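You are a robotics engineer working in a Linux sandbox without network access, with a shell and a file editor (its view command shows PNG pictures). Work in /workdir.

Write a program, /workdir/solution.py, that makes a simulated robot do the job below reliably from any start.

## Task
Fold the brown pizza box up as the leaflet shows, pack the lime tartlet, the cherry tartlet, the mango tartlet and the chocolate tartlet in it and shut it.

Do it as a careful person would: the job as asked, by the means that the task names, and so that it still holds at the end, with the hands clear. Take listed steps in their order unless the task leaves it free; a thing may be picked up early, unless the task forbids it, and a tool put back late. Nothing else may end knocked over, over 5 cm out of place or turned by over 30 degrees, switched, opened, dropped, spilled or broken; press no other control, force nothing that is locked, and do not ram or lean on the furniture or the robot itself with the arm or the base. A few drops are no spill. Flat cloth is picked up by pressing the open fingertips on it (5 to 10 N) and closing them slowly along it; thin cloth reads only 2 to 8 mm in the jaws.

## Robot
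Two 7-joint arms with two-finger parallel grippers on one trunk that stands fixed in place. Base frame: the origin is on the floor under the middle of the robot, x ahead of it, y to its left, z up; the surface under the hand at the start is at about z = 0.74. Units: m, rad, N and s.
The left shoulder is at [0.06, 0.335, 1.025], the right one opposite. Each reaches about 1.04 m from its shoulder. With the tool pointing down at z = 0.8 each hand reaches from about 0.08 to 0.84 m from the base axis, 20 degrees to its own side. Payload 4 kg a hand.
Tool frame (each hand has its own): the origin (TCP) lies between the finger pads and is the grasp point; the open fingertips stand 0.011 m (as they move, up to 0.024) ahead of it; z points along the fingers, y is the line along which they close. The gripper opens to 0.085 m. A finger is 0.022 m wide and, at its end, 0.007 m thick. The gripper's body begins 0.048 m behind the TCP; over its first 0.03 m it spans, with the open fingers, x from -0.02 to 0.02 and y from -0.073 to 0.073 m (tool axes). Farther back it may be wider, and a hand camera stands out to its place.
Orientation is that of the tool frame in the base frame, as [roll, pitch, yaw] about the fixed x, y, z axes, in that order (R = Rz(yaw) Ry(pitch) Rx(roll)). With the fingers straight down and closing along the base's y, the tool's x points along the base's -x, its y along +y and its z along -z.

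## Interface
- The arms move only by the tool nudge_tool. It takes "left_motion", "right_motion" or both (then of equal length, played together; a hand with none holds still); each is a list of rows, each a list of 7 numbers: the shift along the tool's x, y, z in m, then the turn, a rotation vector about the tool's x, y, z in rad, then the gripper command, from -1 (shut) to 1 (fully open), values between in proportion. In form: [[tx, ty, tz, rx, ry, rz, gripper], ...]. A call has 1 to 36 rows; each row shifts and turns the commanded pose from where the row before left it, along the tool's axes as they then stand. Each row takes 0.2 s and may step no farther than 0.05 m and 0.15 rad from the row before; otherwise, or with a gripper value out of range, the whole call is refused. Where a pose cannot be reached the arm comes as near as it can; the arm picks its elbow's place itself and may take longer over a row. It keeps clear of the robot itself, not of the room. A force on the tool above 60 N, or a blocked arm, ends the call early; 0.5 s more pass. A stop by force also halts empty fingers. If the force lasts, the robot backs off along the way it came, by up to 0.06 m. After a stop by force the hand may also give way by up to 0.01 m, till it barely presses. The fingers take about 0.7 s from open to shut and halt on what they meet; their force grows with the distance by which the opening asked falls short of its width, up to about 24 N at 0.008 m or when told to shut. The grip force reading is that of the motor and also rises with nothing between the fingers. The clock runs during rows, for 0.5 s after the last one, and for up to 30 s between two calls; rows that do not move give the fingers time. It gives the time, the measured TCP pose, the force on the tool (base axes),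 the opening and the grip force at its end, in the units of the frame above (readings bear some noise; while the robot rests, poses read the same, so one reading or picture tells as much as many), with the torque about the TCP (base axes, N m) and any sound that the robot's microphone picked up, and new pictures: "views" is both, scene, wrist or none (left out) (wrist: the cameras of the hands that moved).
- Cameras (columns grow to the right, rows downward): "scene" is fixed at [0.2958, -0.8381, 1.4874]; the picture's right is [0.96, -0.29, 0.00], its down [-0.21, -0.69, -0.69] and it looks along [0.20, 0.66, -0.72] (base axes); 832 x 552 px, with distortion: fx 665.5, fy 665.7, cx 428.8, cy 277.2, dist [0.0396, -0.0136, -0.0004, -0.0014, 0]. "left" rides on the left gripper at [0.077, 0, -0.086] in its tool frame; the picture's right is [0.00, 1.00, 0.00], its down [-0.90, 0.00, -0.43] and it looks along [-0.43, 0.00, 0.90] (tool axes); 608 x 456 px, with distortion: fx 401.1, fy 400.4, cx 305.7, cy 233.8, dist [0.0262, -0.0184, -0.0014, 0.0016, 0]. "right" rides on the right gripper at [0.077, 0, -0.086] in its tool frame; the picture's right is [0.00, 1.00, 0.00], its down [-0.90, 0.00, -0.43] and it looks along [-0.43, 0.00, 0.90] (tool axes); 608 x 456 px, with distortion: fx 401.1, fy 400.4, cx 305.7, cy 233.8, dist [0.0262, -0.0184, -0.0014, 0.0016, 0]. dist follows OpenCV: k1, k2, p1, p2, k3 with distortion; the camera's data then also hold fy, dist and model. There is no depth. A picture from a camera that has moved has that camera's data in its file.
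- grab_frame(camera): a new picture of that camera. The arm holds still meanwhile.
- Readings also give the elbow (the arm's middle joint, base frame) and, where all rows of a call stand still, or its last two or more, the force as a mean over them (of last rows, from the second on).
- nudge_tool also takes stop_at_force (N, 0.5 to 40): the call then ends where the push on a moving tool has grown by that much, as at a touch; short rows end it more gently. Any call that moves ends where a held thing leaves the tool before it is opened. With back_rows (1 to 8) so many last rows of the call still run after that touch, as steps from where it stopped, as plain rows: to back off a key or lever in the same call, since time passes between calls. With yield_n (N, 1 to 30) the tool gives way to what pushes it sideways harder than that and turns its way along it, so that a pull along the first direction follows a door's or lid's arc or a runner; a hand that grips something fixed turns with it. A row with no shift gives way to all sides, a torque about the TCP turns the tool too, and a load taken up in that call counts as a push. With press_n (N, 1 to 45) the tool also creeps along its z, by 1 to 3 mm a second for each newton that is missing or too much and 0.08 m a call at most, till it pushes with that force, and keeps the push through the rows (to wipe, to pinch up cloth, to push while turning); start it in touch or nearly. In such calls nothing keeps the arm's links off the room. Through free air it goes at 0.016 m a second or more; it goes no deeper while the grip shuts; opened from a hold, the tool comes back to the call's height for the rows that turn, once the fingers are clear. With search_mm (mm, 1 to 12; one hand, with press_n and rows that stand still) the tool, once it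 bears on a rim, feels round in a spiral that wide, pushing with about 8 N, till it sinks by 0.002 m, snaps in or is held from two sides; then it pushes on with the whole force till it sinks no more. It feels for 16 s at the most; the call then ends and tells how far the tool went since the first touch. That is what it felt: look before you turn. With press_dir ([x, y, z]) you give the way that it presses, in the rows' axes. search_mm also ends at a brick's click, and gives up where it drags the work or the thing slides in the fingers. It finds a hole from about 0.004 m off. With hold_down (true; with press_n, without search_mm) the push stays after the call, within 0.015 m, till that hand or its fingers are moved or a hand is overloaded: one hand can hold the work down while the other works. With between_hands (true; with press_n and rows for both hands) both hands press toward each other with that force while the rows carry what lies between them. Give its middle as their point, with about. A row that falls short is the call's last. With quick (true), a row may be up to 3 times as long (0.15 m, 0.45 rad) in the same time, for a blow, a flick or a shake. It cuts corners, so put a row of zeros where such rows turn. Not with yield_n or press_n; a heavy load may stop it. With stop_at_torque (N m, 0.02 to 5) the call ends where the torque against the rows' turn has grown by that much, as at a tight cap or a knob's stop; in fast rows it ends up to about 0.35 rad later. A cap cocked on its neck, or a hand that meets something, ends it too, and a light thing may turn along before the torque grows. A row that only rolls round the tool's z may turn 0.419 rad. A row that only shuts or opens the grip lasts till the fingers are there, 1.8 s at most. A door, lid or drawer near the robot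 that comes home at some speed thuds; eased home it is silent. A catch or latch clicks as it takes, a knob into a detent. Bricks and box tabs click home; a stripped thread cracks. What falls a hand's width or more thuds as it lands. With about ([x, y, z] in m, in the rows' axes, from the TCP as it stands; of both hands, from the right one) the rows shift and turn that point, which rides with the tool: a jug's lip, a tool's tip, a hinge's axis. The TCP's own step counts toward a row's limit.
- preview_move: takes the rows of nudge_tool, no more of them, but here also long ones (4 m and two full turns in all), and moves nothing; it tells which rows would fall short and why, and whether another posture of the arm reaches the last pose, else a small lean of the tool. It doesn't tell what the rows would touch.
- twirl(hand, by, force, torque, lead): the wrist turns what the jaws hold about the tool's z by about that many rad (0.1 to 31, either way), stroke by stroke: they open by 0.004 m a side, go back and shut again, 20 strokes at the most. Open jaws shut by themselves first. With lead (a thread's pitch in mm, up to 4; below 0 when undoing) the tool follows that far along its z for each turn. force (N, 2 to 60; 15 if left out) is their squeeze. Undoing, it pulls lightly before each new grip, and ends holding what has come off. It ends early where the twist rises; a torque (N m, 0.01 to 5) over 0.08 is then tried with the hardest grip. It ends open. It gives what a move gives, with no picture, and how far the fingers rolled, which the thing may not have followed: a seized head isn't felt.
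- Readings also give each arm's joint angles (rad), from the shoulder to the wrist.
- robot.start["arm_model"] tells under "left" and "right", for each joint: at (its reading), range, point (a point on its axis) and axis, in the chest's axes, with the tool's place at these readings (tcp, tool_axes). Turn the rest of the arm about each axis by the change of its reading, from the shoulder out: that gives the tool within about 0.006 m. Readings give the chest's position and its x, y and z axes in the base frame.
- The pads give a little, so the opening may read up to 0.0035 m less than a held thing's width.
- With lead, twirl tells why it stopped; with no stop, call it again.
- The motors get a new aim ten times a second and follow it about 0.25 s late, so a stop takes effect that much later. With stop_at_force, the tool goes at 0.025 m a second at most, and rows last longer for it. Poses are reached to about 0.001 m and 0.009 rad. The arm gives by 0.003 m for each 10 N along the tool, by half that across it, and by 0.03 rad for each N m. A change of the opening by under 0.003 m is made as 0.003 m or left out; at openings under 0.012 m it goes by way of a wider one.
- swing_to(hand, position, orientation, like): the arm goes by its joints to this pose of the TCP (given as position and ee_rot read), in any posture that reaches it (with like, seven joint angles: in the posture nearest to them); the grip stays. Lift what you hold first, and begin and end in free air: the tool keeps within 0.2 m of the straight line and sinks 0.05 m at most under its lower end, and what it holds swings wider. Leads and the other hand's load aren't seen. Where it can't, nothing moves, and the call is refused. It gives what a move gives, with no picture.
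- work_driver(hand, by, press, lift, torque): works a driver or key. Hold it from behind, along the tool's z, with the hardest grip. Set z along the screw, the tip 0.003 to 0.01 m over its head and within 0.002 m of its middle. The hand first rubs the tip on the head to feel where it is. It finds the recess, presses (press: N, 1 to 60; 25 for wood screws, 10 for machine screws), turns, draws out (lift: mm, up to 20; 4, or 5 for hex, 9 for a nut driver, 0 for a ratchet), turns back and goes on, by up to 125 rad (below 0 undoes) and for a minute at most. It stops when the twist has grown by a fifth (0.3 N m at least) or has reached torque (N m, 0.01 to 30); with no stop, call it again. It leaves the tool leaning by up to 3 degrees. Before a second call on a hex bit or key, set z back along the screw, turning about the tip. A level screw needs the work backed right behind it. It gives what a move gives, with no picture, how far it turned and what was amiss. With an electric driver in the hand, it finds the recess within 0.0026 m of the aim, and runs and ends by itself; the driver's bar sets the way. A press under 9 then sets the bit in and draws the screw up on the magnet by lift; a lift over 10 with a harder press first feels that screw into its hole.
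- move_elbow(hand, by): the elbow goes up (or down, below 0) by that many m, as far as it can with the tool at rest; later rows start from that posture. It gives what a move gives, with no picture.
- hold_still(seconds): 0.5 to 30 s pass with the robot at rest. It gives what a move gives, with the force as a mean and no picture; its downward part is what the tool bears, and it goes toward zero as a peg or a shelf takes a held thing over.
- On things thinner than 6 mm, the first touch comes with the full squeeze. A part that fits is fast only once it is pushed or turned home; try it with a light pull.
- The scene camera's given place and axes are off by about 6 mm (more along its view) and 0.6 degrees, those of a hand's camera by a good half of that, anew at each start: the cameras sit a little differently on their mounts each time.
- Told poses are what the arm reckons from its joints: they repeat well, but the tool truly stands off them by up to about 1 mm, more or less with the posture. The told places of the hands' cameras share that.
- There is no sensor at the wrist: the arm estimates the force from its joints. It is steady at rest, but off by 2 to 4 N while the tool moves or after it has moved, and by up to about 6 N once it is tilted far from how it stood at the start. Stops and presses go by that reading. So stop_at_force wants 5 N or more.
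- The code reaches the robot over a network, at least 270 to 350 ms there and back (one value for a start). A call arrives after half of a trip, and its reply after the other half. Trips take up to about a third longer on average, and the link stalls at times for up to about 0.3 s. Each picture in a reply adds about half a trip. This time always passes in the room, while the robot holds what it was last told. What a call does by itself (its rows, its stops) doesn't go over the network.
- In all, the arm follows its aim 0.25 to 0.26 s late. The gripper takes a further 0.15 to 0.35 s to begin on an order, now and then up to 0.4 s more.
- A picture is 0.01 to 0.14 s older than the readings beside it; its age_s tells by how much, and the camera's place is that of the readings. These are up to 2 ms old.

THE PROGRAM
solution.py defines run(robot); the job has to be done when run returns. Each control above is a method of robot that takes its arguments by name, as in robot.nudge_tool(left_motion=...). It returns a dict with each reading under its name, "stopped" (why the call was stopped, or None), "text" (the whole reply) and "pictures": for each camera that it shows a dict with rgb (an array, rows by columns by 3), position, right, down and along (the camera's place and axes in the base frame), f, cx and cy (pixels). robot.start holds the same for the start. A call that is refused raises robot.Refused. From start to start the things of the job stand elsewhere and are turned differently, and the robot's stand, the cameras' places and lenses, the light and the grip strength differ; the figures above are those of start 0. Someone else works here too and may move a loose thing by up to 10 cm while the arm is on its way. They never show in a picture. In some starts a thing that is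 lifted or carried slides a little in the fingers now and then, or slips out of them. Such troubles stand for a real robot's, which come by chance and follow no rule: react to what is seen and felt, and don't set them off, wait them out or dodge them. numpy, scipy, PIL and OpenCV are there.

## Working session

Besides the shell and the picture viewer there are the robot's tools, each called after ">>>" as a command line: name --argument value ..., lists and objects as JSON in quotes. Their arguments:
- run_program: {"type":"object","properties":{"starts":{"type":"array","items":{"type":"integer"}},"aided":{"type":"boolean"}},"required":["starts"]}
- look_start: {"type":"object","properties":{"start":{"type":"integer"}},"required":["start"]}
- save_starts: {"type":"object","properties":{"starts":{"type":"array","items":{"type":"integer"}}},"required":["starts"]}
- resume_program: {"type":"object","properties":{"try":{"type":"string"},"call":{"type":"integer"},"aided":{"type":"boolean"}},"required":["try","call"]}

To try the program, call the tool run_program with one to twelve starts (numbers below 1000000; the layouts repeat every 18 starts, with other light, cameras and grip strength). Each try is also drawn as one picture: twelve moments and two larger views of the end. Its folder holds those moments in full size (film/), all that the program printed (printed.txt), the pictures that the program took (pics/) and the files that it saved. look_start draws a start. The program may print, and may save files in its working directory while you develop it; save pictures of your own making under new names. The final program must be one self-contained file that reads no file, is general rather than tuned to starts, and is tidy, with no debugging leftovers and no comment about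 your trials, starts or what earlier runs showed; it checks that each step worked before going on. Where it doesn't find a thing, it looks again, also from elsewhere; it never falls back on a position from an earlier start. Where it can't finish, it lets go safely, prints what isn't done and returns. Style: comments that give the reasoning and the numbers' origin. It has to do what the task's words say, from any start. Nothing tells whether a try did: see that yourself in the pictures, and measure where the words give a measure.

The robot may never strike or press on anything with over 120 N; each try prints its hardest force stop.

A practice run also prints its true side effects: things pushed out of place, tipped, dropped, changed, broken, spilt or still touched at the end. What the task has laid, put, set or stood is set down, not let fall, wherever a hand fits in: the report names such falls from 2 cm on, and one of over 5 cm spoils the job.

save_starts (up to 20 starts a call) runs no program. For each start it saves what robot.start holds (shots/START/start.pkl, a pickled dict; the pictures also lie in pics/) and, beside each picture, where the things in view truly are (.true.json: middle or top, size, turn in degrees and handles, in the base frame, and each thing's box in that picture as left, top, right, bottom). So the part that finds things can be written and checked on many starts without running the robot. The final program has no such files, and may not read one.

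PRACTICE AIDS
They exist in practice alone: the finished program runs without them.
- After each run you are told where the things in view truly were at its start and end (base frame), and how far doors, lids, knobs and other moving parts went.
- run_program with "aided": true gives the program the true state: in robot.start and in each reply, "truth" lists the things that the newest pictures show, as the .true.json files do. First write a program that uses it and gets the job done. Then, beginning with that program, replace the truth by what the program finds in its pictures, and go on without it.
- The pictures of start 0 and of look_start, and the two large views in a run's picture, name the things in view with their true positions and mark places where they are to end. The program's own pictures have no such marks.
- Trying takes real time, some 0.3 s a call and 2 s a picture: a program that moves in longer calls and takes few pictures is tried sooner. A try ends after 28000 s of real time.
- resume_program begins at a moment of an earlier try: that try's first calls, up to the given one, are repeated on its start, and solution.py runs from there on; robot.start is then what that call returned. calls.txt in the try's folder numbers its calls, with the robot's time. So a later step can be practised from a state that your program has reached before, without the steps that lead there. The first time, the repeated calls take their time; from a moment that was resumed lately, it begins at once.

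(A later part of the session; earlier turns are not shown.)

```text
truly, parts that move: brown pizza box right lid wing turns from 90 (shut) to 0 (open) degrees: 0 at the start, 0 to 0 on the way, 0 at the end; brown pizza box right back ear turns from 90 (shut) to 0 (open) degrees: 0 at the start, 0 to 0.2 on the way, -0 at the end; brown pizza box lid turns from 90 (shut) to 0 (open) degrees: 0 at the start, 0 to 0 on the way, -0 at the end; brown pizza box back wall turns from 90 (shut) to 0 (open) degrees: -0 at the start, -0 to -0 on the way, 0 at the end; brown pizza box left front ear turns from 90 (shut) to 0 (open) degrees: 0 at the start, 0 to 0 on the way, 0 at the end; brown pizza box lid flap turns from 90 (shut) to 0 (open) degrees: 0 at the start, 0 to 0 on the way, 0 at the end; brown pizza box left lid wing turns from 90 (shut) to 0 (open) degrees: 0 at the start, 0 to 0 on the way, 0 at the end; brown pizza box right side turns from 90 (shut) to 0 (open) degrees: 0 at the start, 0 to 0.1 on the way, 0 at the end
  trouble: the blank does not slide into place
  trouble: the blank does not slide into place
  trouble: the blank does not slide into place
  trouble: the blank does not slide into place
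Not done: slide the blank into reach; fold the near side; fold the far side; fold the front ears; fold the back ears; lock the front wall; fold the back wall; fold the near wing; fold the far wing; fold the flap; set the box on its floor; raise the lid; pack the tartlets; shut the lid.

start 205: the program ran to its end; ended at 839 s after 225 calls; force stops 0; side effects: tartlet broken; picture: runs/090_start205/film.png
truly, at the start (base frame, m): brown pizza box middle [0.612, -0.091, 0.741], turned -18.0 degrees; lime tartlet middle [0.529, 0.313, 0.755], turned -98.0 degrees; brown pizza box inside top [0.612, -0.089, 0.743], turned -18.0 degrees; cherry tartlet middle [0.615, -0.412, 0.755], turned 63.0 degrees; mango tartlet middle [0.789, 0.321, 0.755], turned -4.0 degrees; chocolate tartlet middle [0.737, -0.52, 0.755], turned -149.0 degrees; brown pizza box inner wall middle [0.559, -0.25, 0.741], turned to 0.0 degrees (shut 90.0, open 0.0); brown pizza box left front ear middle [0.467, -0.17, 0.741], turned to 0.0 degrees (shut 90.0, open 0.0); brown pizza box wall top middle [0.567, -0.227, 0.741], turned to 0.0 degrees (shut 90.0, open 0.0); brown pizza box left back ear middle [0.541, 0.056, 0.741], turned to 0.0 degrees (shut 90.0, open 0.0); brown pizza box front wall middle [0.575, -0.203, 0.741], turned to -0.0 degrees (shut 90.0, open 0.0); brown pizza box left lid wing middle [0.586, 0.164, 0.741], turned to 0.0 degrees (shut 90.0, open 0.0); brown pizza box left side middle [0.504, -0.056, 0.741], turned to 0.0 degrees (shut 90.0, open 0.0); brown pizza box right front ear middle [0.681, -0.241, 0.741], turned to 0.0 degrees (shut 90.0, open 0.0); brown pizza box back wall middle [0.649, 0.021, 0.741], turned to -0.0 degrees (shut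 90.0, open 0.0); brown pizza box lid middle [0.684, 0.129, 0.741], turned to 0.0 degrees (shut 90.0, open 0.0)
truly, at the end (base frame, m): brown pizza box middle [0.573, -0.088, 0.741], turned 1.0 degrees; brown pizza box inside top [0.573, -0.087, 0.743], turned 1.0 degrees; brown pizza box wall top middle [0.574, -0.182, 0.785], turned to 89.7 degrees (shut 90.0, open 0.0); brown pizza box front wall middle [0.574, -0.185, 0.763], turned to 89.3 degrees (shut 90.0, open 0.0); brown pizza box lid flap middle [0.574, -0.174, 0.765], turned to 86.1 degrees (shut 90.0, open 0.0); brown pizza box inner wall middle [0.574, -0.178, 0.763], turned to 89.3 degrees (shut 90.0, open 0.0); brown pizza box lid middle [0.573, -0.081, 0.783], turned to 93.5 degrees (shut 90.0, open 0.0); brown pizza box left lid wing middle [0.487, -0.085, 0.767], turned to 93.4 degrees (shut 90.0, open 0.0); brown pizza box right lid wing middle [0.658, -0.083, 0.767], turned to 94.6 degrees (shut 90.0, open 0.0); brown pizza box left side middle [0.481, -0.089, 0.763], turned to 89.6 degrees (shut 90.0, open 0.0); brown pizza box right side middle [0.665, -0.088, 0.763], turned to 89.2 degrees (shut 90.0, open 0.0); brown pizza box back wall middle [0.572, 0.009, 0.763], turned to 87.3 degrees (shut 90.0, open 0.0); box leaflet middle [0.921, -0.121, 0.873], turned -96.0 degrees
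truly, parts that move: brown pizza box inner wall turns from 90 (shut) to 0 (open) degrees: 0 at the start, 0 to 105.6 on the way, 89.3 at the end; brown pizza box left front ear turns from 90 (shut) to 0 (open) degrees: 0 at the start, -27.9 to 148.7 on the way, 89.5 at the end; brown pizza box wall top turns from 90 (shut) to 0 (open) degrees: 0 at the start, 0 to 97.7 on the way, 89.7 at the end; brown pizza box left back ear turns from 90 (shut) to 0 (open) degrees: 0 at the start, -27.9 to 148.6 on the way, 89.3 at the end; brown pizza box front wall turns from 90 (shut) to 0 (open) degrees: -0 at the start, -0.1 to 92.1 on the way, 89.3 at the end; brown pizza box left lid wing turns from 90 (shut) to 0 (open) degrees: 0 at the start, 0 to 156.5 on the way, 93.4 at the end; brown pizza box left side turns from 90 (shut) to 0 (open) degrees: 0 at the start, 0 to 146.5 on the way, 89.6 at the end; brown pizza box right front ear turns from 90 (shut) to 0 (open) degrees: 0 at the start, -27.9 to 143.3 on the way, 89.5 at the end
Done: the box is folded, packed and shut.

start 207: the program ran to its end; ended at 802 s after 207 calls; force stops 0; side effects: none; picture: runs/090_start207/film.png
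truly, at the start (base frame, m): brown pizza box middle [0.576, 0.066, 0.741], turned 13.0 degrees; lime tartlet middle [0.535, 0.48, 0.755], turned -8.0 degrees; brown pizza box inside top [0.576, 0.067, 0.743], turned 13.0 degrees; cherry tartlet middle [0.663, -0.296, 0.755], turned 88.0 degrees; mango tartlet middle [0.738, 0.47, 0.755], turned 67.0 degrees; chocolate tartlet middle [0.745, -0.199, 0.755], turned 108.0 degrees; brown pizza box left lid wing middle [0.423, 0.271, 0.741], turned to 0.0 degrees (shut 90.0, open 0.0); brown pizza box lid middle [0.524, 0.291, 0.741], turned to 0.0 degrees (shut 90.0, open 0.0); brown pizza box back wall middle [0.55, 0.181, 0.741], turned to -0.0 degrees (shut 90.0, open 0.0); brown pizza box left back ear middle [0.44, 0.155, 0.741], turned to 0.0 degrees (shut 90.0, open 0.0); brown pizza box lid flap middle [0.5, 0.397, 0.741], turned to 0.0 degrees (shut 90.0, open 0.0); brown pizza box left front ear middle [0.493, -0.077, 0.741], turned to 0.0 degrees (shut 90.0, open 0.0); brown pizza box right lid wing middle [0.625, 0.317, 0.741], turned to 0.0 degrees (shut 90.0, open 0.0); brown pizza box right back ear middle [0.66, 0.205, 0.741], turned to 0.0 degrees (shut 90.0, open 0.0); brown pizza box left side middle [0.466, 0.04, 0.741], turned to 0.0 degrees (shut 90.0, open 0.0); brown pizza box wall top middle [0.608, -0.074, 0.741], turned to 0.0 degrees (shut 90.0, open 0.0)
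truly, at the end (base frame, m): brown pizza box middle [0.569, -0.073, 0.741], turned 0.0 degrees; brown pizza box inside top [0.569, -0.071, 0.743], turned 0.0 degrees; brown pizza box wall top middle [0.568, -0.166, 0.785], turned to 90.6 degrees (shut 90.0, open 0.0); brown pizza box front wall middle [0.568, -0.17, 0.763], turned to 89.3 degrees (shut 90.0, open 0.0); brown pizza box inner wall middle [0.568, -0.163, 0.763], turned to 88.4 degrees (shut 90.0, open 0.0); brown pizza box lid flap middle [0.568, -0.158, 0.764], turned to 85.8 degrees (shut 90.0, open 0.0); brown pizza box lid middle [0.569, -0.066, 0.783], turned to 93.7 degrees (shut 90.0, open 0.0); brown pizza box left lid wing middle [0.483, -0.068, 0.766], turned to 95.6 degrees (shut 90.0, open 0.0); brown pizza box right lid wing middle [0.654, -0.069, 0.766], turned to 95.0 degrees (shut 90.0, open 0.0); brown pizza box left side middle [0.477, -0.072, 0.763], turned to 89.7 degrees (shut 90.0, open 0.0); brown pizza box right side middle [0.661, -0.073, 0.763], turned to 89.3 degrees (shut 90.0, open 0.0); brown pizza box back wall middle [0.569, 0.025, 0.763], turned to 87.2 degrees (shut 90.0, open 0.0); box leaflet middle [0.921, 0.061, 0.873], turned -92.0 degrees
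truly, parts that move: brown pizza box left lid wing turns from 90 (shut) to 0 (open) degrees: 0 at the start, 0 to 159.8 on the way, 95.6 at the end; brown pizza box lid turns from 90 (shut) to 0 (open) degrees: 0 at the start, -1.2 to 93.7 on the way, 93.7 at the end; brown pizza box back wall turns from 90 (shut) to 0 (open) degrees: -0 at the start, -0.2 to 90.8 on the way, 87.2 at the end; brown pizza box left back ear turns from 90 (shut) to 0 (open) degrees: 0 at the start, -27.9 to 147.9 on the way, 89.3 at the end; brown pizza box lid flap turns from 90 (shut) to 0 (open) degrees: 0 at the start, 0 to 115.5 on the way, 85.8 at the end; brown pizza box left front ear turns from 90 (shut) to 0 (open) degrees: 0 at the start, -27.9 to 150.2 on the way, 89.5 at the end; brown pizza box right lid wing turns from 90 (shut) to 0 (open) degrees: 0 at the start, 0 to 159.5 on the way, 95 at the end; brown pizza box right back ear turns from 90 (shut) to 0 (open) degrees: 0 at the start, -27.9 to 145 on the way, 85.4 at the end
Done: the box is folded, packed and shut.

start 208: the program ran to its end; ended at 906 s after 236 calls; force stops 0; side effects: none; picture: runs/090_start208/film.png
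truly, at the start (base frame, m): brown pizza box middle [0.609, -0.037, 0.741], turned 21.0 degrees; lime tartlet middle [0.637, 0.361, 0.755], turned 104.0 degrees; brown pizza box inside top [0.608, -0.035, 0.743], turned 21.0 degrees; cherry tartlet middle [0.55, -0.293, 0.755], turned -65.0 degrees; mango tartlet middle [0.816, 0.283, 0.755], turned -19.0 degrees; chocolate tartlet middle [0.654, -0.352, 0.755], turned 143.0 degrees; brown pizza box lid middle [0.526, 0.179, 0.741], turned to 0.0 degrees (shut 90.0, open 0.0); brown pizza box lid flap middle [0.488, 0.281, 0.741], turned to 0.0 degrees (shut 90.0, open 0.0); brown pizza box left lid wing middle [0.428, 0.145, 0.741], turned to 0.0 degrees (shut 90.0, open 0.0); brown pizza box right lid wing middle [0.622, 0.219, 0.741], turned to 0.0 degrees (shut 90.0, open 0.0); brown pizza box back wall middle [0.567, 0.074, 0.741], turned to -0.0 degrees (shut 90.0, open 0.0); brown pizza box left back ear middle [0.461, 0.033, 0.741], turned to 0.0 degrees (shut 90.0, open 0.0); brown pizza box right back ear middle [0.672, 0.114, 0.741], turned to 0.0 degrees (shut 90.0, open 0.0); brown pizza box left front ear middle [0.546, -0.189, 0.741], turned to 0.0 degrees (shut 90.0, open 0.0); brown pizza box left side middle [0.503, -0.077, 0.741], turned to 0.0 degrees (shut 90.0, open 0.0); brown pizza box right side middle [0.715, 0.004, 0.741], turned to 0.0 degrees (shut 90.0, open 0.0)
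truly, at the end (base frame, m): brown pizza box middle [0.571, -0.074, 0.741], turned 1.0 degrees; brown pizza box inside top [0.571, -0.073, 0.743], turned 1.0 degrees; brown pizza box wall top middle [0.573, -0.168, 0.785], turned to 90.1 degrees (shut 90.0, open 0.0); brown pizza box front wall middle [0.573, -0.171, 0.763], turned to 89.3 degrees (shut 90.0, open 0.0); brown pizza box lid flap middle [0.573, -0.16, 0.765], turned to 86.6 degrees (shut 90.0, open 0.0); brown pizza box inner wall middle [0.573, -0.164, 0.763], turned to 89.0 degrees (shut 90.0, open 0.0); brown pizza box lid middle [0.571, -0.068, 0.783], turned to 93.1 degrees (shut 90.0, open 0.0); brown pizza box left lid wing middle [0.485, -0.072, 0.766], turned to 93.6 degrees (shut 90.0, open 0.0); brown pizza box right lid wing middle [0.657, -0.069, 0.767], turned to 95.1 degrees (shut 90.0, open 0.0); brown pizza box left side middle [0.48, -0.076, 0.763], turned to 89.2 degrees (shut 90.0, open 0.0); brown pizza box right side middle [0.663, -0.072, 0.763], turned to 89.6 degrees (shut 90.0, open 0.0); brown pizza box back wall middle [0.57, 0.023, 0.763], turned to 87.8 degrees (shut 90.0, open 0.0); brown pizza box left back ear middle [0.502, 0.018, 0.763], turned to 89.4 degrees (shut 90.0, open 0.0)
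truly, parts that move: brown pizza box lid turns from 90 (shut) to 0 (open) degrees: 0 at the start, -1 to 93.1 on the way, 93.1 at the end; brown pizza box lid flap turns from 90 (shut) to 0 (open) degrees: 0 at the start, 0 to 117.9 on the way, 86.6 at the end; brown pizza box left lid wing turns from 90 (shut) to 0 (open) degrees: 0 at the start, 0 to 156.7 on the way, 93.6 at the end; brown pizza box right lid wing turns from 90 (shut) to 0 (open) degrees: 0 at the start, 0 to 159.5 on the way, 95.1 at the end; brown pizza box back wall turns from 90 (shut) to 0 (open) degrees: -0 at the start, -0.1 to 90.6 on the way, 87.8 at the end; brown pizza box left back ear turns from 90 (shut) to 0 (open) degrees: 0 at the start, -27.9 to 144.3 on the way, 89.4 at the end; brown pizza box right back ear turns from 90 (shut) to 0 (open) degrees: 0 at the start, -27.9 to 146.4 on the way, 89.4 at the end; brown pizza box left front ear turns from 90 (shut) to 0 (open) degrees: 0 at the start, -27.9 to 146.5 on the way, 89.5 at the end
  trouble: the blank does not slide into place
Done: the box is folded, packed and shut.

start 210: the program ran to its end; ended at 132 s after 39 calls; force stops 0; side effects: none; picture: runs/090_start210/film.png
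truly, at the start (base frame, m): brown pizza box middle [0.578, -0.032, 0.741], turned -14.0 degrees; lime tartlet middle [0.674, 0.386, 0.755], turned -102.0 degrees; brown pizza box inside top [0.578, -0.03, 0.743], turned -14.0 degrees; cherry tartlet middle [0.436, -0.38, 0.755], turned -177.0 degrees; mango tartlet middle [0.439, 0.305, 0.755], turned 88.0 degrees; chocolate tartlet middle [0.607, -0.449, 0.755], turned -84.0 degrees; brown pizza box left lid wing middle [0.533, 0.22, 0.741], turned to 0.0 degrees (shut 90.0, open 0.0); brown pizza box left back ear middle [0.496, 0.109, 0.741], turned to 0.0 degrees (shut 90.0, open 0.0); brown pizza box inner wall middle [0.538, -0.195, 0.741], turned to 0.0 degrees (shut 90.0, open 0.0); brown pizza box wall top middle [0.544, -0.171, 0.741], turned to 0.0 degrees (shut 90.0, open 0.0); brown pizza box lid middle [0.633, 0.193, 0.741], turned to 0.0 degrees (shut 90.0, open 0.0); brown pizza box front wall middle [0.55, -0.147, 0.741], turned to -0.0 degrees (shut 90.0, open 0.0); brown pizza box left front ear middle [0.439, -0.122, 0.741], turned to -0.0 degrees (shut 90.0, open 0.0); brown pizza box back wall middle [0.606, 0.083, 0.741], turned to -0.0 degrees (shut 90.0, open 0.0); brown pizza box lid flap middle [0.659, 0.298, 0.741], turned to 0.0 degrees (shut 90.0, open 0.0); brown pizza box right front ear middle [0.659, -0.176, 0.741], turned to -0.0 degrees (shut 90.0, open 0.0)
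truly, at the end (base frame, m): brown pizza box middle [0.534, -0.073, 0.742], turned 1.0 degrees; lime tartlet middle [0.674, 0.386, 0.755], turned -102.0 degrees; brown pizza box inside top [0.534, -0.071, 0.743], turned 1.0 degrees; cherry tartlet middle [0.436, -0.38, 0.755], turned -177.0 degrees; mango tartlet middle [0.435, 0.301, 0.764], turned 63.0 degrees; chocolate tartlet middle [0.607, -0.449, 0.755], turned -84.0 degrees; brown pizza box right lid wing middle [0.635, 0.162, 0.741], turned to 0.0 degrees (shut 90.0, open 0.0); box leaflet middle [0.823, -0.228, 0.873], turned -93.0 degrees; brown pizza box right front ear middle [0.649, -0.192, 0.742], turned to 0.0 degrees (shut 90.0, open 0.0); brown pizza box lid middle [0.532, 0.158, 0.741], turned to 0.0 degrees (shut 90.0, open 0.0); brown pizza box front wall middle [0.536, -0.191, 0.742], turned to -0.0 degrees (shut 90.0, open 0.0); brown pizza box wall top middle [0.536, -0.216, 0.741], turned to 0.0 degrees (shut 90.0, open 0.0); brown pizza box right side middle [0.648, -0.072, 0.742], turned to 0.0 degrees (shut 90.0, open 0.0); brown pizza box inner wall middle [0.537, -0.241, 0.742], turned to 0.0 degrees (shut 90.0, open 0.0); brown pizza box right back ear middle [0.646, 0.046, 0.742], turned to 0.0 degrees (shut 90.0, open 0.0); brown pizza box back wall middle [0.533, 0.045, 0.741], turned to 0.0 degrees (shut 90.0, open 0.0)
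truly, parts that move: brown pizza box left lid wing turns from 90 (shut) to 0 (open) degrees: 0 at the start, 0 to 0 on the way, 0 at the end; brown pizza box left back ear turns from 90 (shut) to 0 (open) degrees: 0 at the start, 0 to 0.2 on the way, 0.2 at the end; brown pizza box inner wall turns from 90 (shut) to 0 (open) degrees: 0 at the start, 0 to 0 on the way, 0 at the end; brown pizza box wall top turns from 90 (shut) to 0 (open) degrees: 0 at the start, 0 to 0 on the way, 0 at the end; brown pizza box lid turns from 90 (shut) to 0 (open) degrees: 0 at the start, 0 to 0 on the way, 0 at the end; brown pizza box front wall turns from 90 (shut) to 0 (open) degrees: -0 at the start, -0 to -0 on the way, -0 at the end; brown pizza box left front ear turns from 90 (shut) to 0 (open) degrees: -0 at the start, -0 to -0 on the way, 0 at the end; brown pizza box back wall turns from 90 (shut) to 0 (open) degrees: -0 at the start, -0 to -0 on the way, 0 at the end
  trouble: the mango tartlet slipped out
  trouble: the mango tartlet was not where it had been
  trouble: the mango tartlet was not where it had been
  trouble: the mango tartlet was not where it had been
Not done: slide the blank into reach; fold the near side; fold the far side; fold the front ears; fold the back ears; lock the front wall; fold the back wall; fold the near wing; fold the far wing; fold the flap; set the box on its floor; raise the lid; pack the tartlets; shut the lid.

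start 211: the program ran to its end; ended at 800 s after 208 calls; force stops 0; side effects: none; picture: runs/090_start211/film.png
truly, at the start (base frame, m): brown pizza box middle [0.594, 0.038, 0.741], turned 21.0 degrees; lime tartlet middle [0.524, 0.456, 0.755], turned 36.0 degrees; brown pizza box inside top [0.593, 0.039, 0.743], turned 21.0 degrees; cherry tartlet middle [0.521, -0.352, 0.755], turned 170.0 degrees; mango tartlet middle [0.764, 0.333, 0.755], turned -83.0 degrees; chocolate tartlet middle [0.637, -0.342, 0.755], turned -146.0 degrees; brown pizza box left front ear middle [0.532, -0.116, 0.741], turned to 0.0 degrees (shut 90.0, open 0.0); brown pizza box lid middle [0.51, 0.253, 0.741], turned to 0.0 degrees (shut 90.0, open 0.0); brown pizza box left lid wing middle [0.412, 0.218, 0.741], turned to 0.0 degrees (shut 90.0, open 0.0); brown pizza box lid flap middle [0.471, 0.354, 0.741], turned to 0.0 degrees (shut 90.0, open 0.0); brown pizza box right lid wing middle [0.606, 0.293, 0.741], turned to 0.0 degrees (shut 90.0, open 0.0); brown pizza box back wall middle [0.551, 0.148, 0.741], turned to -0.0 degrees (shut 90.0, open 0.0); brown pizza box inner wall middle [0.654, -0.119, 0.741], turned to 0.0 degrees (shut 90.0, open 0.0); brown pizza box wall top middle [0.646, -0.096, 0.741], turned to 0.0 degrees (shut 90.0, open 0.0); brown pizza box left back ear middle [0.446, 0.106, 0.741], turned to 0.0 degrees (shut 90.0, open 0.0); brown pizza box front wall middle [0.637, -0.073, 0.741], turned to -0.0 degrees (shut 90.0, open 0.0)
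truly, at the end (base frame, m): brown pizza box middle [0.547, -0.071, 0.741], turned 0.0 degrees; brown pizza box inside top [0.547, -0.07, 0.743], turned 0.0 degrees; brown pizza box wall top middle [0.548, -0.165, 0.785], turned to 90.2 degrees (shut 90.0, open 0.0); brown pizza box front wall middle [0.548, -0.168, 0.763], turned to 89.3 degrees (shut 90.0, open 0.0); brown pizza box inner wall middle [0.548, -0.161, 0.763], turned to 88.9 degrees (shut 90.0, open 0.0); brown pizza box lid flap middle [0.548, -0.157, 0.764], turned to 85.7 degrees (shut 90.0, open 0.0); brown pizza box lid middle [0.547, -0.064, 0.783], turned to 93.8 degrees (shut 90.0, open 0.0); brown pizza box left lid wing middle [0.462, -0.068, 0.766], turned to 94.7 degrees (shut 90.0, open 0.0); brown pizza box right lid wing middle [0.633, -0.066, 0.766], turned to 94.8 degrees (shut 90.0, open 0.0); brown pizza box left side middle [0.456, -0.072, 0.763], turned to 89.5 degrees (shut 90.0, open 0.0); brown pizza box right side middle [0.639, -0.071, 0.763], turned to 89.8 degrees (shut 90.0, open 0.0); brown pizza box back wall middle [0.547, 0.026, 0.763], turned to 87.2 degrees (shut 90.0, open 0.0); box leaflet middle [0.874, 0.047, 0.873], turned -83.0 degrees
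truly, parts that move: brown pizza box left front ear turns from 90 (shut) to 0 (open) degrees: 0 at the start, -27.9 to 147.4 on the way, 89.5 at the end; brown pizza box lid turns from 90 (shut) to 0 (open) degrees: 0 at the start, -1.1 to 93.8 on the way, 93.8 at the end; brown pizza box left lid wing turns from 90 (shut) to 0 (open) degrees: 0 at the start, 0 to 158.7 on the way, 94.7 at the end; brown pizza box lid flap turns from 90 (shut) to 0 (open) degrees: 0 at the start, 0 to 114.7 on the way, 85.7 at the end; brown pizza box right lid wing turns from 90 (shut) to 0 (open) degrees: 0 at the start, 0 to 159.1 on the way, 94.8 at the end; brown pizza box back wall turns from 90 (shut) to 0 (open) degrees: -0 at the start, -0.2 to 90.6 on the way, 87.2 at the end; brown pizza box inner wall turns from 90 (shut) to 0 (open) degrees: 0 at the start, 0 to 106.2 on the way, 88.9 at the end; brown pizza box wall top turns from 90 (shut) to 0 (open) degrees: 0 at the start, 0 to 97.8 on the way, 90.2 at the end
Done: the box is folded, packed and shut.

start 212: the program ran to its end; ended at 810 s after 212 calls; force stops 0; side effects: none; picture: runs/090_start212/film.png
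truly, at the start (base frame, m): brown pizza box middle [0.636, -0.062, 0.741], turned 31.0 degrees; lime tartlet middle [0.49, 0.384, 0.755], turned -75.0 degrees; brown pizza box inside top [0.635, -0.06, 0.743], turned 31.0 degrees; cherry tartlet middle [0.669, -0.346, 0.755], turned 83.0 degrees; mango tartlet middle [0.739, 0.329, 0.755], turned 162.0 degrees; chocolate tartlet middle [0.815, -0.336, 0.755], turned 76.0 degrees; brown pizza box left side middle [0.538, -0.119, 0.741], turned to 0.0 degrees (shut 90.0, open 0.0); brown pizza box left front ear middle [0.599, -0.223, 0.741], turned to 0.0 degrees (shut 90.0, open 0.0); brown pizza box lid flap middle [0.463, 0.231, 0.741], turned to 0.0 degrees (shut 90.0, open 0.0); brown pizza box lid middle [0.518, 0.138, 0.741], turned to 0.0 degrees (shut 90.0, open 0.0); brown pizza box right lid wing middle [0.606, 0.193, 0.741], turned to 0.0 degrees (shut 90.0, open 0.0); brown pizza box left back ear middle [0.479, -0.018, 0.741], turned to 0.0 degrees (shut 90.0, open 0.0); brown pizza box front wall middle [0.696, -0.163, 0.741], turned to -0.0 degrees (shut 90.0, open 0.0); brown pizza box left lid wing middle [0.427, 0.087, 0.741], turned to 0.0 degrees (shut 90.0, open 0.0); brown pizza box wall top middle [0.708, -0.185, 0.741], turned to 0.0 degrees (shut 90.0, open 0.0); brown pizza box inner wall middle [0.721, -0.206, 0.741], turned to 0.0 degrees (shut 90.0, open 0.0)
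truly, at the end (base frame, m): brown pizza box middle [0.57, -0.076, 0.741], turned 0.0 degrees; brown pizza box inside top [0.57, -0.074, 0.743], turned 0.0 degrees; brown pizza box wall top middle [0.571, -0.169, 0.785], turned to 89.9 degrees (shut 90.0, open 0.0); brown pizza box front wall middle [0.571, -0.172, 0.763], turned to 89.3 degrees (shut 90.0, open 0.0); brown pizza box inner wall middle [0.571, -0.165, 0.763], turned to 89.2 degrees (shut 90.0, open 0.0); brown pizza box lid flap middle [0.571, -0.161, 0.764], turned to 85.6 degrees (shut 90.0, open 0.0); brown pizza box lid middle [0.57, -0.068, 0.783], turned to 93.9 degrees (shut 90.0, open 0.0); brown pizza box right lid wing middle [0.656, -0.071, 0.766], turned to 94.6 degrees (shut 90.0, open 0.0); brown pizza box left lid wing middle [0.484, -0.071, 0.766], turned to 93.9 degrees (shut 90.0, open 0.0); brown pizza box right side middle [0.662, -0.075, 0.763], turned to 89.8 degrees (shut 90.0, open 0.0); brown pizza box left side middle [0.479, -0.076, 0.763], turned to 89.6 degrees (shut 90.0, open 0.0); brown pizza box back wall middle [0.57, 0.022, 0.763], turned to 87.2 degrees (shut 90.0, open 0.0)
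truly, parts that move: brown pizza box left side turns from 90 (shut) to 0 (open) degrees: 0 at the start, 0 to 146.3 on the way, 89.6 at the end; brown pizza box left front ear turns from 90 (shut) to 0 (open) degrees: 0 at the start, -27.9 to 146.3 on the way, 89.5 at the end; brown pizza box lid flap turns from 90 (shut) to 0 (open) degrees: 0 at the start, 0 to 114.4 on the way, 85.6 at the end; brown pizza box lid turns from 90 (shut) to 0 (open) degrees: 0 at the start, -1.1 to 93.9 on the way, 93.9 at the end; brown pizza box right lid wing turns from 90 (shut) to 0 (open) degrees: 0 at the start, 0 to 158.7 on the way, 94.6 at the end; brown pizza box left back ear turns from 90 (shut) to 0 (open) degrees: 0 at the start, -27.9 to 146.2 on the way, 89.3 at the end; brown pizza box front wall turns from 90 (shut) to 0 (open) degrees: -0 at the start, -0.1 to 91.7 on the way, 89.3 at the end; brown pizza box left lid wing turns from 90 (shut) to 0 (open) degrees: 0 at the start, 0 to 157.3 on the way, 93.9 at the end
Done: the box is folded, packed and shut.

start 202: the program ran to its end; ended at 861 s after 233 calls; force stops 0; side effects: none; picture: runs/090_start202/film.png
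truly, at the start (base frame, m): brown pizza box middle [0.507, -0.144, 0.741], turned 14.0 degrees; lime tartlet middle [0.624, 0.248, 0.755], turned -44.0 degrees; brown pizza box inside top [0.506, -0.142, 0.743], turned 14.0 degrees; cherry tartlet middle [0.565, -0.374, 0.755], turned -65.0 degrees; mango tartlet middle [0.834, 0.117, 0.755], turned -2.0 degrees; chocolate tartlet middle [0.689, -0.41, 0.755], turned 116.0 degrees; brown pizza box right lid wing middle [0.549, 0.109, 0.741], turned to 0.0 degrees (shut 90.0, open 0.0); brown pizza box lid middle [0.449, 0.08, 0.741], turned to -0.0 degrees (shut 90.0, open 0.0); brown pizza box left front ear middle [0.427, -0.288, 0.741], turned to 0.0 degrees (shut 90.0, open 0.0); brown pizza box lid flap middle [0.422, 0.185, 0.741], turned to 0.0 degrees (shut 90.0, open 0.0); brown pizza box wall top middle [0.543, -0.282, 0.741], turned to -0.0 degrees (shut 90.0, open 0.0); brown pizza box front wall middle [0.536, -0.258, 0.741], turned to -0.0 degrees (shut 90.0, open 0.0); brown pizza box inner wall middle [0.549, -0.306, 0.741], turned to 0.0 degrees (shut 90.0, open 0.0); brown pizza box right back ear middle [0.587, -0.002, 0.741], turned to 0.0 degrees (shut 90.0, open 0.0); brown pizza box back wall middle [0.477, -0.029, 0.741], turned to -0.0 degrees (shut 90.0, open 0.0); brown pizza box left side middle [0.397, -0.172, 0.741], turned to 0.0 degrees (shut 90.0, open 0.0)
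truly, at the end (base frame, m): brown pizza box middle [0.531, -0.106, 0.741], turned 1.0 degrees; brown pizza box inside top [0.531, -0.105, 0.743], turned 1.0 degrees; brown pizza box wall top middle [0.531, -0.2, 0.785], turned to 89.2 degrees (shut 90.0, open 0.0); brown pizza box front wall middle [0.531, -0.203, 0.763], turned to 89.3 degrees (shut 90.0, open 0.0); brown pizza box lid flap middle [0.531, -0.192, 0.764], turned to 86.1 degrees (shut 90.0, open 0.0); brown pizza box lid middle [0.53, -0.099, 0.783], turned to 93.5 degrees (shut 90.0, open 0.0); brown pizza box right lid wing middle [0.616, -0.101, 0.766], turned to 93.8 degrees (shut 90.0, open 0.0); brown pizza box left lid wing middle [0.445, -0.103, 0.766], turned to 93.9 degrees (shut 90.0, open 0.0); brown pizza box right side middle [0.622, -0.106, 0.763], turned to 89.5 degrees (shut 90.0, open 0.0); brown pizza box left side middle [0.439, -0.107, 0.763], turned to 89.3 degrees (shut 90.0, open 0.0); brown pizza box back wall middle [0.53, -0.009, 0.763], turned to 87.3 degrees (shut 90.0, open 0.0); box leaflet middle [0.886, -0.164, 0.873], turned -86.0 degrees
truly, parts that move: brown pizza box right lid wing turns from 90 (shut) to 0 (open) degrees: 0 at the start, 0 to 157.3 on the way, 93.8 at the end; brown pizza box lid turns from 90 (shut) to 0 (open) degrees: -0 at the start, -1.1 to 93.5 on the way, 93.5 at the end; brown pizza box left front ear turns from 90 (shut) to 0 (open) degrees: 0 at the start, -27.9 to 147.9 on the way, 89.5 at the end; brown pizza box lid flap turns from 90 (shut) to 0 (open) degrees: 0 at the start, 0 to 114 on the way, 86.1 at the end; brown pizza box wall top turns from 90 (shut) to 0 (open) degrees: -0 at the start, -0 to 97.7 on the way, 89.2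 at the end; brown pizza box front wall turns from 90 (shut) to 0 (open) degrees: -0 at the start, -0.1 to 91.8 on the way, 89.3 at the end; brown pizza box inner wall turns from 90 (shut) to 0 (open) degrees: 0 at the start, 0 to 105.5 on the way, 89.8 at the end; brown pizza box right back ear turns from 90 (shut) to 0 (open) degrees: 0 at the start, -27.9 to 146.5 on the way, 89.3 at the end
  trouble: a move ended early (stopped in row 9 (left hand): the held thing left the tool; the commanded pose is now the measured one)
Done: the box is folded, packed and shut.

start 199: the program ran to its end; ended at 781 s after 203 calls; force stops 0; side effects: none; picture: runs/090_start199/film.png
truly, at the start (base frame, m): brown pizza box middle [0.507, -0.097, 0.741], turned 6.0 degrees; lime tartlet middle [0.431, 0.328, 0.755], turned 153.0 degrees; brown pizza box inside top [0.507, -0.095, 0.743], turned 6.0 degrees; cherry tartlet middle [0.34, -0.35, 0.755], turned 63.0 degrees; mango tartlet middle [0.617, 0.35, 0.755], turned -73.0 degrees; chocolate tartlet middle [0.653, -0.421, 0.755], turned 80.0 degrees; brown pizza box wall top middle [0.522, -0.239, 0.741], turned to 0.0 degrees (shut 90.0, open 0.0); brown pizza box inner wall middle [0.525, -0.264, 0.741], turned to 0.0 degrees (shut 90.0, open 0.0); brown pizza box front wall middle [0.52, -0.215, 0.741], turned to -0.0 degrees (shut 90.0, open 0.0); brown pizza box left front ear middle [0.407, -0.228, 0.741], turned to -0.0 degrees (shut 90.0, open 0.0); brown pizza box right front ear middle [0.632, -0.205, 0.741], turned to -0.0 degrees (shut 90.0, open 0.0); brown pizza box left side middle [0.395, -0.109, 0.741], turned to 0.0 degrees (shut 90.0, open 0.0); brown pizza box left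 lid wing middle [0.38, 0.125, 0.741], turned to 0.0 degrees (shut 90.0, open 0.0); brown pizza box lid middle [0.483, 0.133, 0.741], turned to 0.0 degrees (shut 90.0, open 0.0); brown pizza box lid flap middle [0.472, 0.241, 0.741], turned to 0.0 degrees (shut 90.0, open 0.0); brown pizza box right side middle [0.62, -0.085, 0.741], turned to 0.0 degrees (shut 90.0, open 0.0)
truly, at the end (base frame, m): brown pizza box middle [0.503, -0.095, 0.741], turned 2.0 degrees; brown pizza box inside top [0.503, -0.093, 0.743], turned 2.0 degrees; brown pizza box wall top middle [0.505, -0.188, 0.785], turned to 90.5 degrees (shut 90.0, open 0.0); brown pizza box front wall middle [0.505, -0.192, 0.763], turned to 89.3 degrees (shut 90.0, open 0.0); brown pizza box lid flap middle [0.505, -0.18, 0.764], turned to 85.8 degrees (shut 90.0, open 0.0); brown pizza box inner wall middle [0.505, -0.185, 0.763], turned to 88.6 degrees (shut 90.0, open 0.0); brown pizza box lid middle [0.502, -0.088, 0.783], turned to 93.7 degrees (shut 90.0, open 0.0); brown pizza box left lid wing middle [0.417, -0.093, 0.766], turned to 94.6 degrees (shut 90.0, open 0.0); brown pizza box right lid wing middle [0.588, -0.088, 0.766], turned to 94.8 degrees (shut 90.0, open 0.0); brown pizza box left side middle [0.411, -0.098, 0.763], turned to 89.6 degrees (shut 90.0, open 0.0); brown pizza box right side middle [0.594, -0.092, 0.763], turned to 89.4 degrees (shut 90.0, open 0.0); brown pizza box back wall middle [0.5, 0.003, 0.763], turned to 87.1 degrees (shut 90.0, open 0.0); box leaflet middle [0.819, -0.1, 0.873], turned -81.0 degrees
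truly, parts that move: brown pizza box wall top turns from 90 (shut) to 0 (open) degrees: 0 at the start, 0 to 97.7 on the way, 90.5 at the end; brown pizza box inner wall turns from 90 (shut) to 0 (open) degrees: 0 at the start, 0 to 104.3 on the way, 88.6 at the end; brown pizza box front wall turns from 90 (shut) to 0 (open) degrees: -0 at the start, -0.1 to 91.7 on the way, 89.3 at the end; brown pizza box left front ear turns from 90 (shut) to 0 (open) degrees: -0 at the start, -27.9 to 148.4 on the way, 89.5 at the end; brown pizza box right front ear turns from 90 (shut) to 0 (open) degrees: -0 at the start, -27.9 to 145.9 on the way, 89.5 at the end; brown pizza box left side turns from 90 (shut) to 0 (open) degrees: 0 at the start, 0 to 146.3 on the way, 89.6 at the end; brown pizza box left lid wing turns from 90 (shut) to 0 (open) degrees: 0 at the start, 0 to 158.6 on the way, 94.6 at the end; brown pizza box lid turns from 90 (shut) to 0 (open) degrees: 0 at the start, -1.2 to 93.7 on the way, 93.7 at the end
Done: the box is folded, packed and shut.

start 201: the program ran to its end; ended at 862 s after 225 calls; force stops 0; side effects: none; picture: runs/090_start201/film.png
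truly, at the start (base frame, m): brown pizza box middle [0.575, -0.197, 0.741], turned -5.0 degrees; lime tartlet middle [0.761, 0.269, 0.755], turned -99.0 degrees; brown pizza box inside top [0.575, -0.195, 0.743], turned -5.0 degrees; cherry tartlet middle [0.64, -0.5, 0.755], turned -70.0 degrees; mango tartlet middle [0.596, 0.292, 0.755], turned 106.0 degrees; chocolate tartlet middle [0.786, -0.383, 0.755], turned -86.0 degrees; brown pizza box inner wall middle [0.559, -0.363, 0.741], turned to 0.0 degrees (shut 90.0, open 0.0); brown pizza box lid flap middle [0.607, 0.142, 0.741], turned to 0.0 degrees (shut 90.0, open 0.0); brown pizza box wall top middle [0.561, -0.339, 0.741], turned to 0.0 degrees (shut 90.0, open 0.0); brown pizza box left lid wing middle [0.493, 0.046, 0.741], turned to 0.0 degrees (shut 90.0, open 0.0); brown pizza box front wall middle [0.563, -0.314, 0.741], turned to -0.0 degrees (shut 90.0, open 0.0); brown pizza box lid middle [0.596, 0.034, 0.741], turned to 0.0 degrees (shut 90.0, open 0.0); brown pizza box right front ear middle [0.676, -0.327, 0.741], turned to -0.0 degrees (shut 90.0, open 0.0); brown pizza box left front ear middle [0.451, -0.306, 0.741], turned to -0.0 degrees (shut 90.0, open 0.0); brown pizza box right lid wing middle [0.7, 0.027, 0.741], turned to 0.0 degrees (shut 90.0, open 0.0); brown pizza box left back ear middle [0.473, -0.069, 0.741], turned to 0.0 degrees (shut 90.0, open 0.0)
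truly, at the end (base frame, m): brown pizza box middle [0.567, -0.104, 0.741], turned 0.0 degrees; brown pizza box inside top [0.567, -0.103, 0.743], turned 0.0 degrees; brown pizza box wall top middle [0.567, -0.198, 0.785], turned to 90.1 degrees (shut 90.0, open 0.0); brown pizza box front wall middle [0.567, -0.201, 0.763], turned to 89.3 degrees (shut 90.0, open 0.0); brown pizza box inner wall middle [0.567, -0.194, 0.763], turned to 89.0 degrees (shut 90.0, open 0.0); brown pizza box lid flap middle [0.567, -0.19, 0.764], turned to 85.7 degrees (shut 90.0, open 0.0); brown pizza box lid middle [0.567, -0.097, 0.783], turned to 93.8 degrees (shut 90.0, open 0.0); brown pizza box left lid wing middle [0.481, -0.1, 0.766], turned to 93.5 degrees (shut 90.0, open 0.0); brown pizza box right lid wing middle [0.652, -0.1, 0.766], turned to 95.2 degrees (shut 90.0, open 0.0); brown pizza box left side middle [0.475, -0.105, 0.763], turned to 89.8 degrees (shut 90.0, open 0.0); brown pizza box right side middle [0.658, -0.104, 0.763], turned to 89.6 degrees (shut 90.0, open 0.0); brown pizza box back wall middle [0.566, -0.007, 0.763], turned to 87.1 degrees (shut 90.0, open 0.0); box leaflet middle [0.829, -0.07, 0.873], turned -98.0 degrees
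truly, parts that move: brown pizza box inner wall turns from 90 (shut) to 0 (open) degrees: 0 at the start, 0 to 104.3 on the way, 89 at the end; brown pizza box lid flap turns from 90 (shut) to 0 (open) degrees: 0 at the start, 0 to 113.2 on the way, 85.7 at the end; brown pizza box wall top turns from 90 (shut) to 0 (open) degrees: 0 at the start, 0 to 97.8 on the way, 90.1 at the end; brown pizza box left lid wing turns from 90 (shut) to 0 (open) degrees: 0 at the start, 0 to 156.9 on the way, 93.5 at the end; brown pizza box front wall turns from 90 (shut) to 0 (open) degrees: -0 at the start, -0.1 to 92 on the way, 89.3 at the end; brown pizza box lid turns from 90 (shut) to 0 (open) degrees: 0 at the start, -1.2 to 93.8 on the way, 93.8 at the end; brown pizza box right front ear turns from 90 (shut) to 0 (open) degrees: -0 at the start, -27.9 to 146.3 on the way, 89.5 at the end; brown pizza box left front ear turns from 90 (shut) to 0 (open) degrees: -0 at the start, -27.9 to 147.7 on the way, 89.5 at the end
Done: the box is folded, packed and shut.
```

```bash
cd /workdir; ls runs/090_start198 runs/090_start198/film; head -c 1500 runs/090_start198/calls.txt; echo; sed -n 150,200p runs/090_start198/calls.txt | cut -c1-220
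```

```text
runs/090_start198:
calls.txt
film
film.png
pics
printed.txt
solution.py

runs/090_start198/film:
00_0s.png
01_28s.png
02_67s.png
03_94s.png
04_131s.png
05_192s.png
06_249s.png
07_365s.png
08_454s.png
09_567s.png
10_781s.png
11_843s.png
1 1.6 s nudge_tool
2 10.8 s nudge_tool
3 16.2 s nudge_tool
4 21.6 s nudge_tool
5 25.7 s nudge_tool
6 28.1 s nudge_tool
7 31.0 s nudge_tool
8 33.9 s nudge_tool
9 35.6 s hold_still
10 37.7 s nudge_tool
11 39.5 s nudge_tool
12 41.5 s nudge_tool
13 43.4 s nudge_tool
14 47.0 s nudge_tool
15 52.6 s nudge_tool
16 60.7 s nudge_tool
17 63.4 s nudge_tool
18 67.1 s nudge_tool
19 72.1 s nudge_tool
20 74.6 s nudge_tool
21 76.5 s nudge_tool
22 79.4 s nudge_tool
23 81.7 s nudge_tool
24 84.0 s nudge_tool
25 86.9 s nudge_tool
26 91.8 s nudge_tool
27 94.1 s nudge_tool
28 102.2 s nudge_tool
29 103.3 s nudge_tool
30 104.9 s nudge_tool
31 113.8 s hold_still
32 116.7 s nudge_tool
33 119.6 s nudge_tool
34 123.2 s nudge_tool
35 128.2 s nudge_tool
36 130.7 s nudge_tool
37 132.5 s nudge_tool
38 135.4 s nudge_tool
39 137.7 s nudge_tool
40 140.2 s nudge_tool
41 143.1 s nudge_tool
42 148.0 s nudge_tool
43 150.3 s nudge_tool
44 158.4 s nudge_tool
45 159.5 s nudge_tool
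46 168.3 s hold_still
47 171.2 s nudge_tool
48 174.1 s nudge_tool
49 177.8 s nudge_tool
50 182.7 s nudge_tool
51 185.4 s nudge_tool
52 191.7 s nudge_tool
53 196.6 s hold_still
54 199.8 s nudge_tool
55 206.5 s nudge_tool
56 211.4 s hold_still
57 214.6 s nudge_tool
58 216.8 s nudge_tool
59 220.5 s nudge_tool
60 225.5 s nudge_tool
61 228.2 s nudge_tool
62 234.5 s nudge_tool
63 239.4 s hold_still
64 242.5 s nudge_tool
65 249.2 s nudge_tool
66 254.1 s hold_still
67 257.1 s nudge_tool
68 259.4 s nudge_tool
69 263.2 s nudge_tool
70 268.6 s nudge_to
150 576.0 s nudge_tool
151 584.1 s nudge_tool
152 590.9 s hold_still
153 598.7 s nudge_tool
154 600.8 s nudge_tool
155 605.4 s nudge_tool
156 611.5 s nudge_tool
157 616.2 s nudge_tool
158 618.5 s nudge_tool
159 621.3 s nudge_tool
160 624.6 s nudge_tool
161 626.3 s hold_still
162 630.8 s nudge_tool
163 634.3 s nudge_tool
164 636.5 s nudge_tool
165 638.4 s nudge_tool
166 642.9 s nudge_tool
167 648.1 s nudge_tool
168 652.8 s nudge_tool
169 655.8 s nudge_tool
170 658.5 s nudge_tool
171 661.7 s nudge_tool
172 663.4 s hold_still
173 666.8 s nudge_tool
174 668.4 s hold_still
175 671.8 s nudge_tool
176 673.5 s hold_still
177 676.8 s nudge_tool
178 678.5 s hold_still
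179 681.8 s nudge_tool
180 683.5 s hold_still
181 692.3 s nudge_tool
182 693.8 s nudge_tool
183 697.4 s nudge_tool
184 699.5 s nudge_tool
185 702.1 s nudge_tool
186 706.6 s nudge_tool
187 712.4 s nudge_tool
188 717.1 s nudge_tool
189 719.5 s nudge_tool
190 722.3 s nudge_tool
191 725.5 s nudge_tool
192 727.3 s hold_still
193 730.6 s nudge_tool
194 732.3 s hold_still
195 738.2 s nudge_tool
196 741.8 s nudge_tool
197 744.1 s nudge_tool
198 746.0 s nudge_tool
199 750.5 s nudge_tool
200 756.2 s nudge_tool
```

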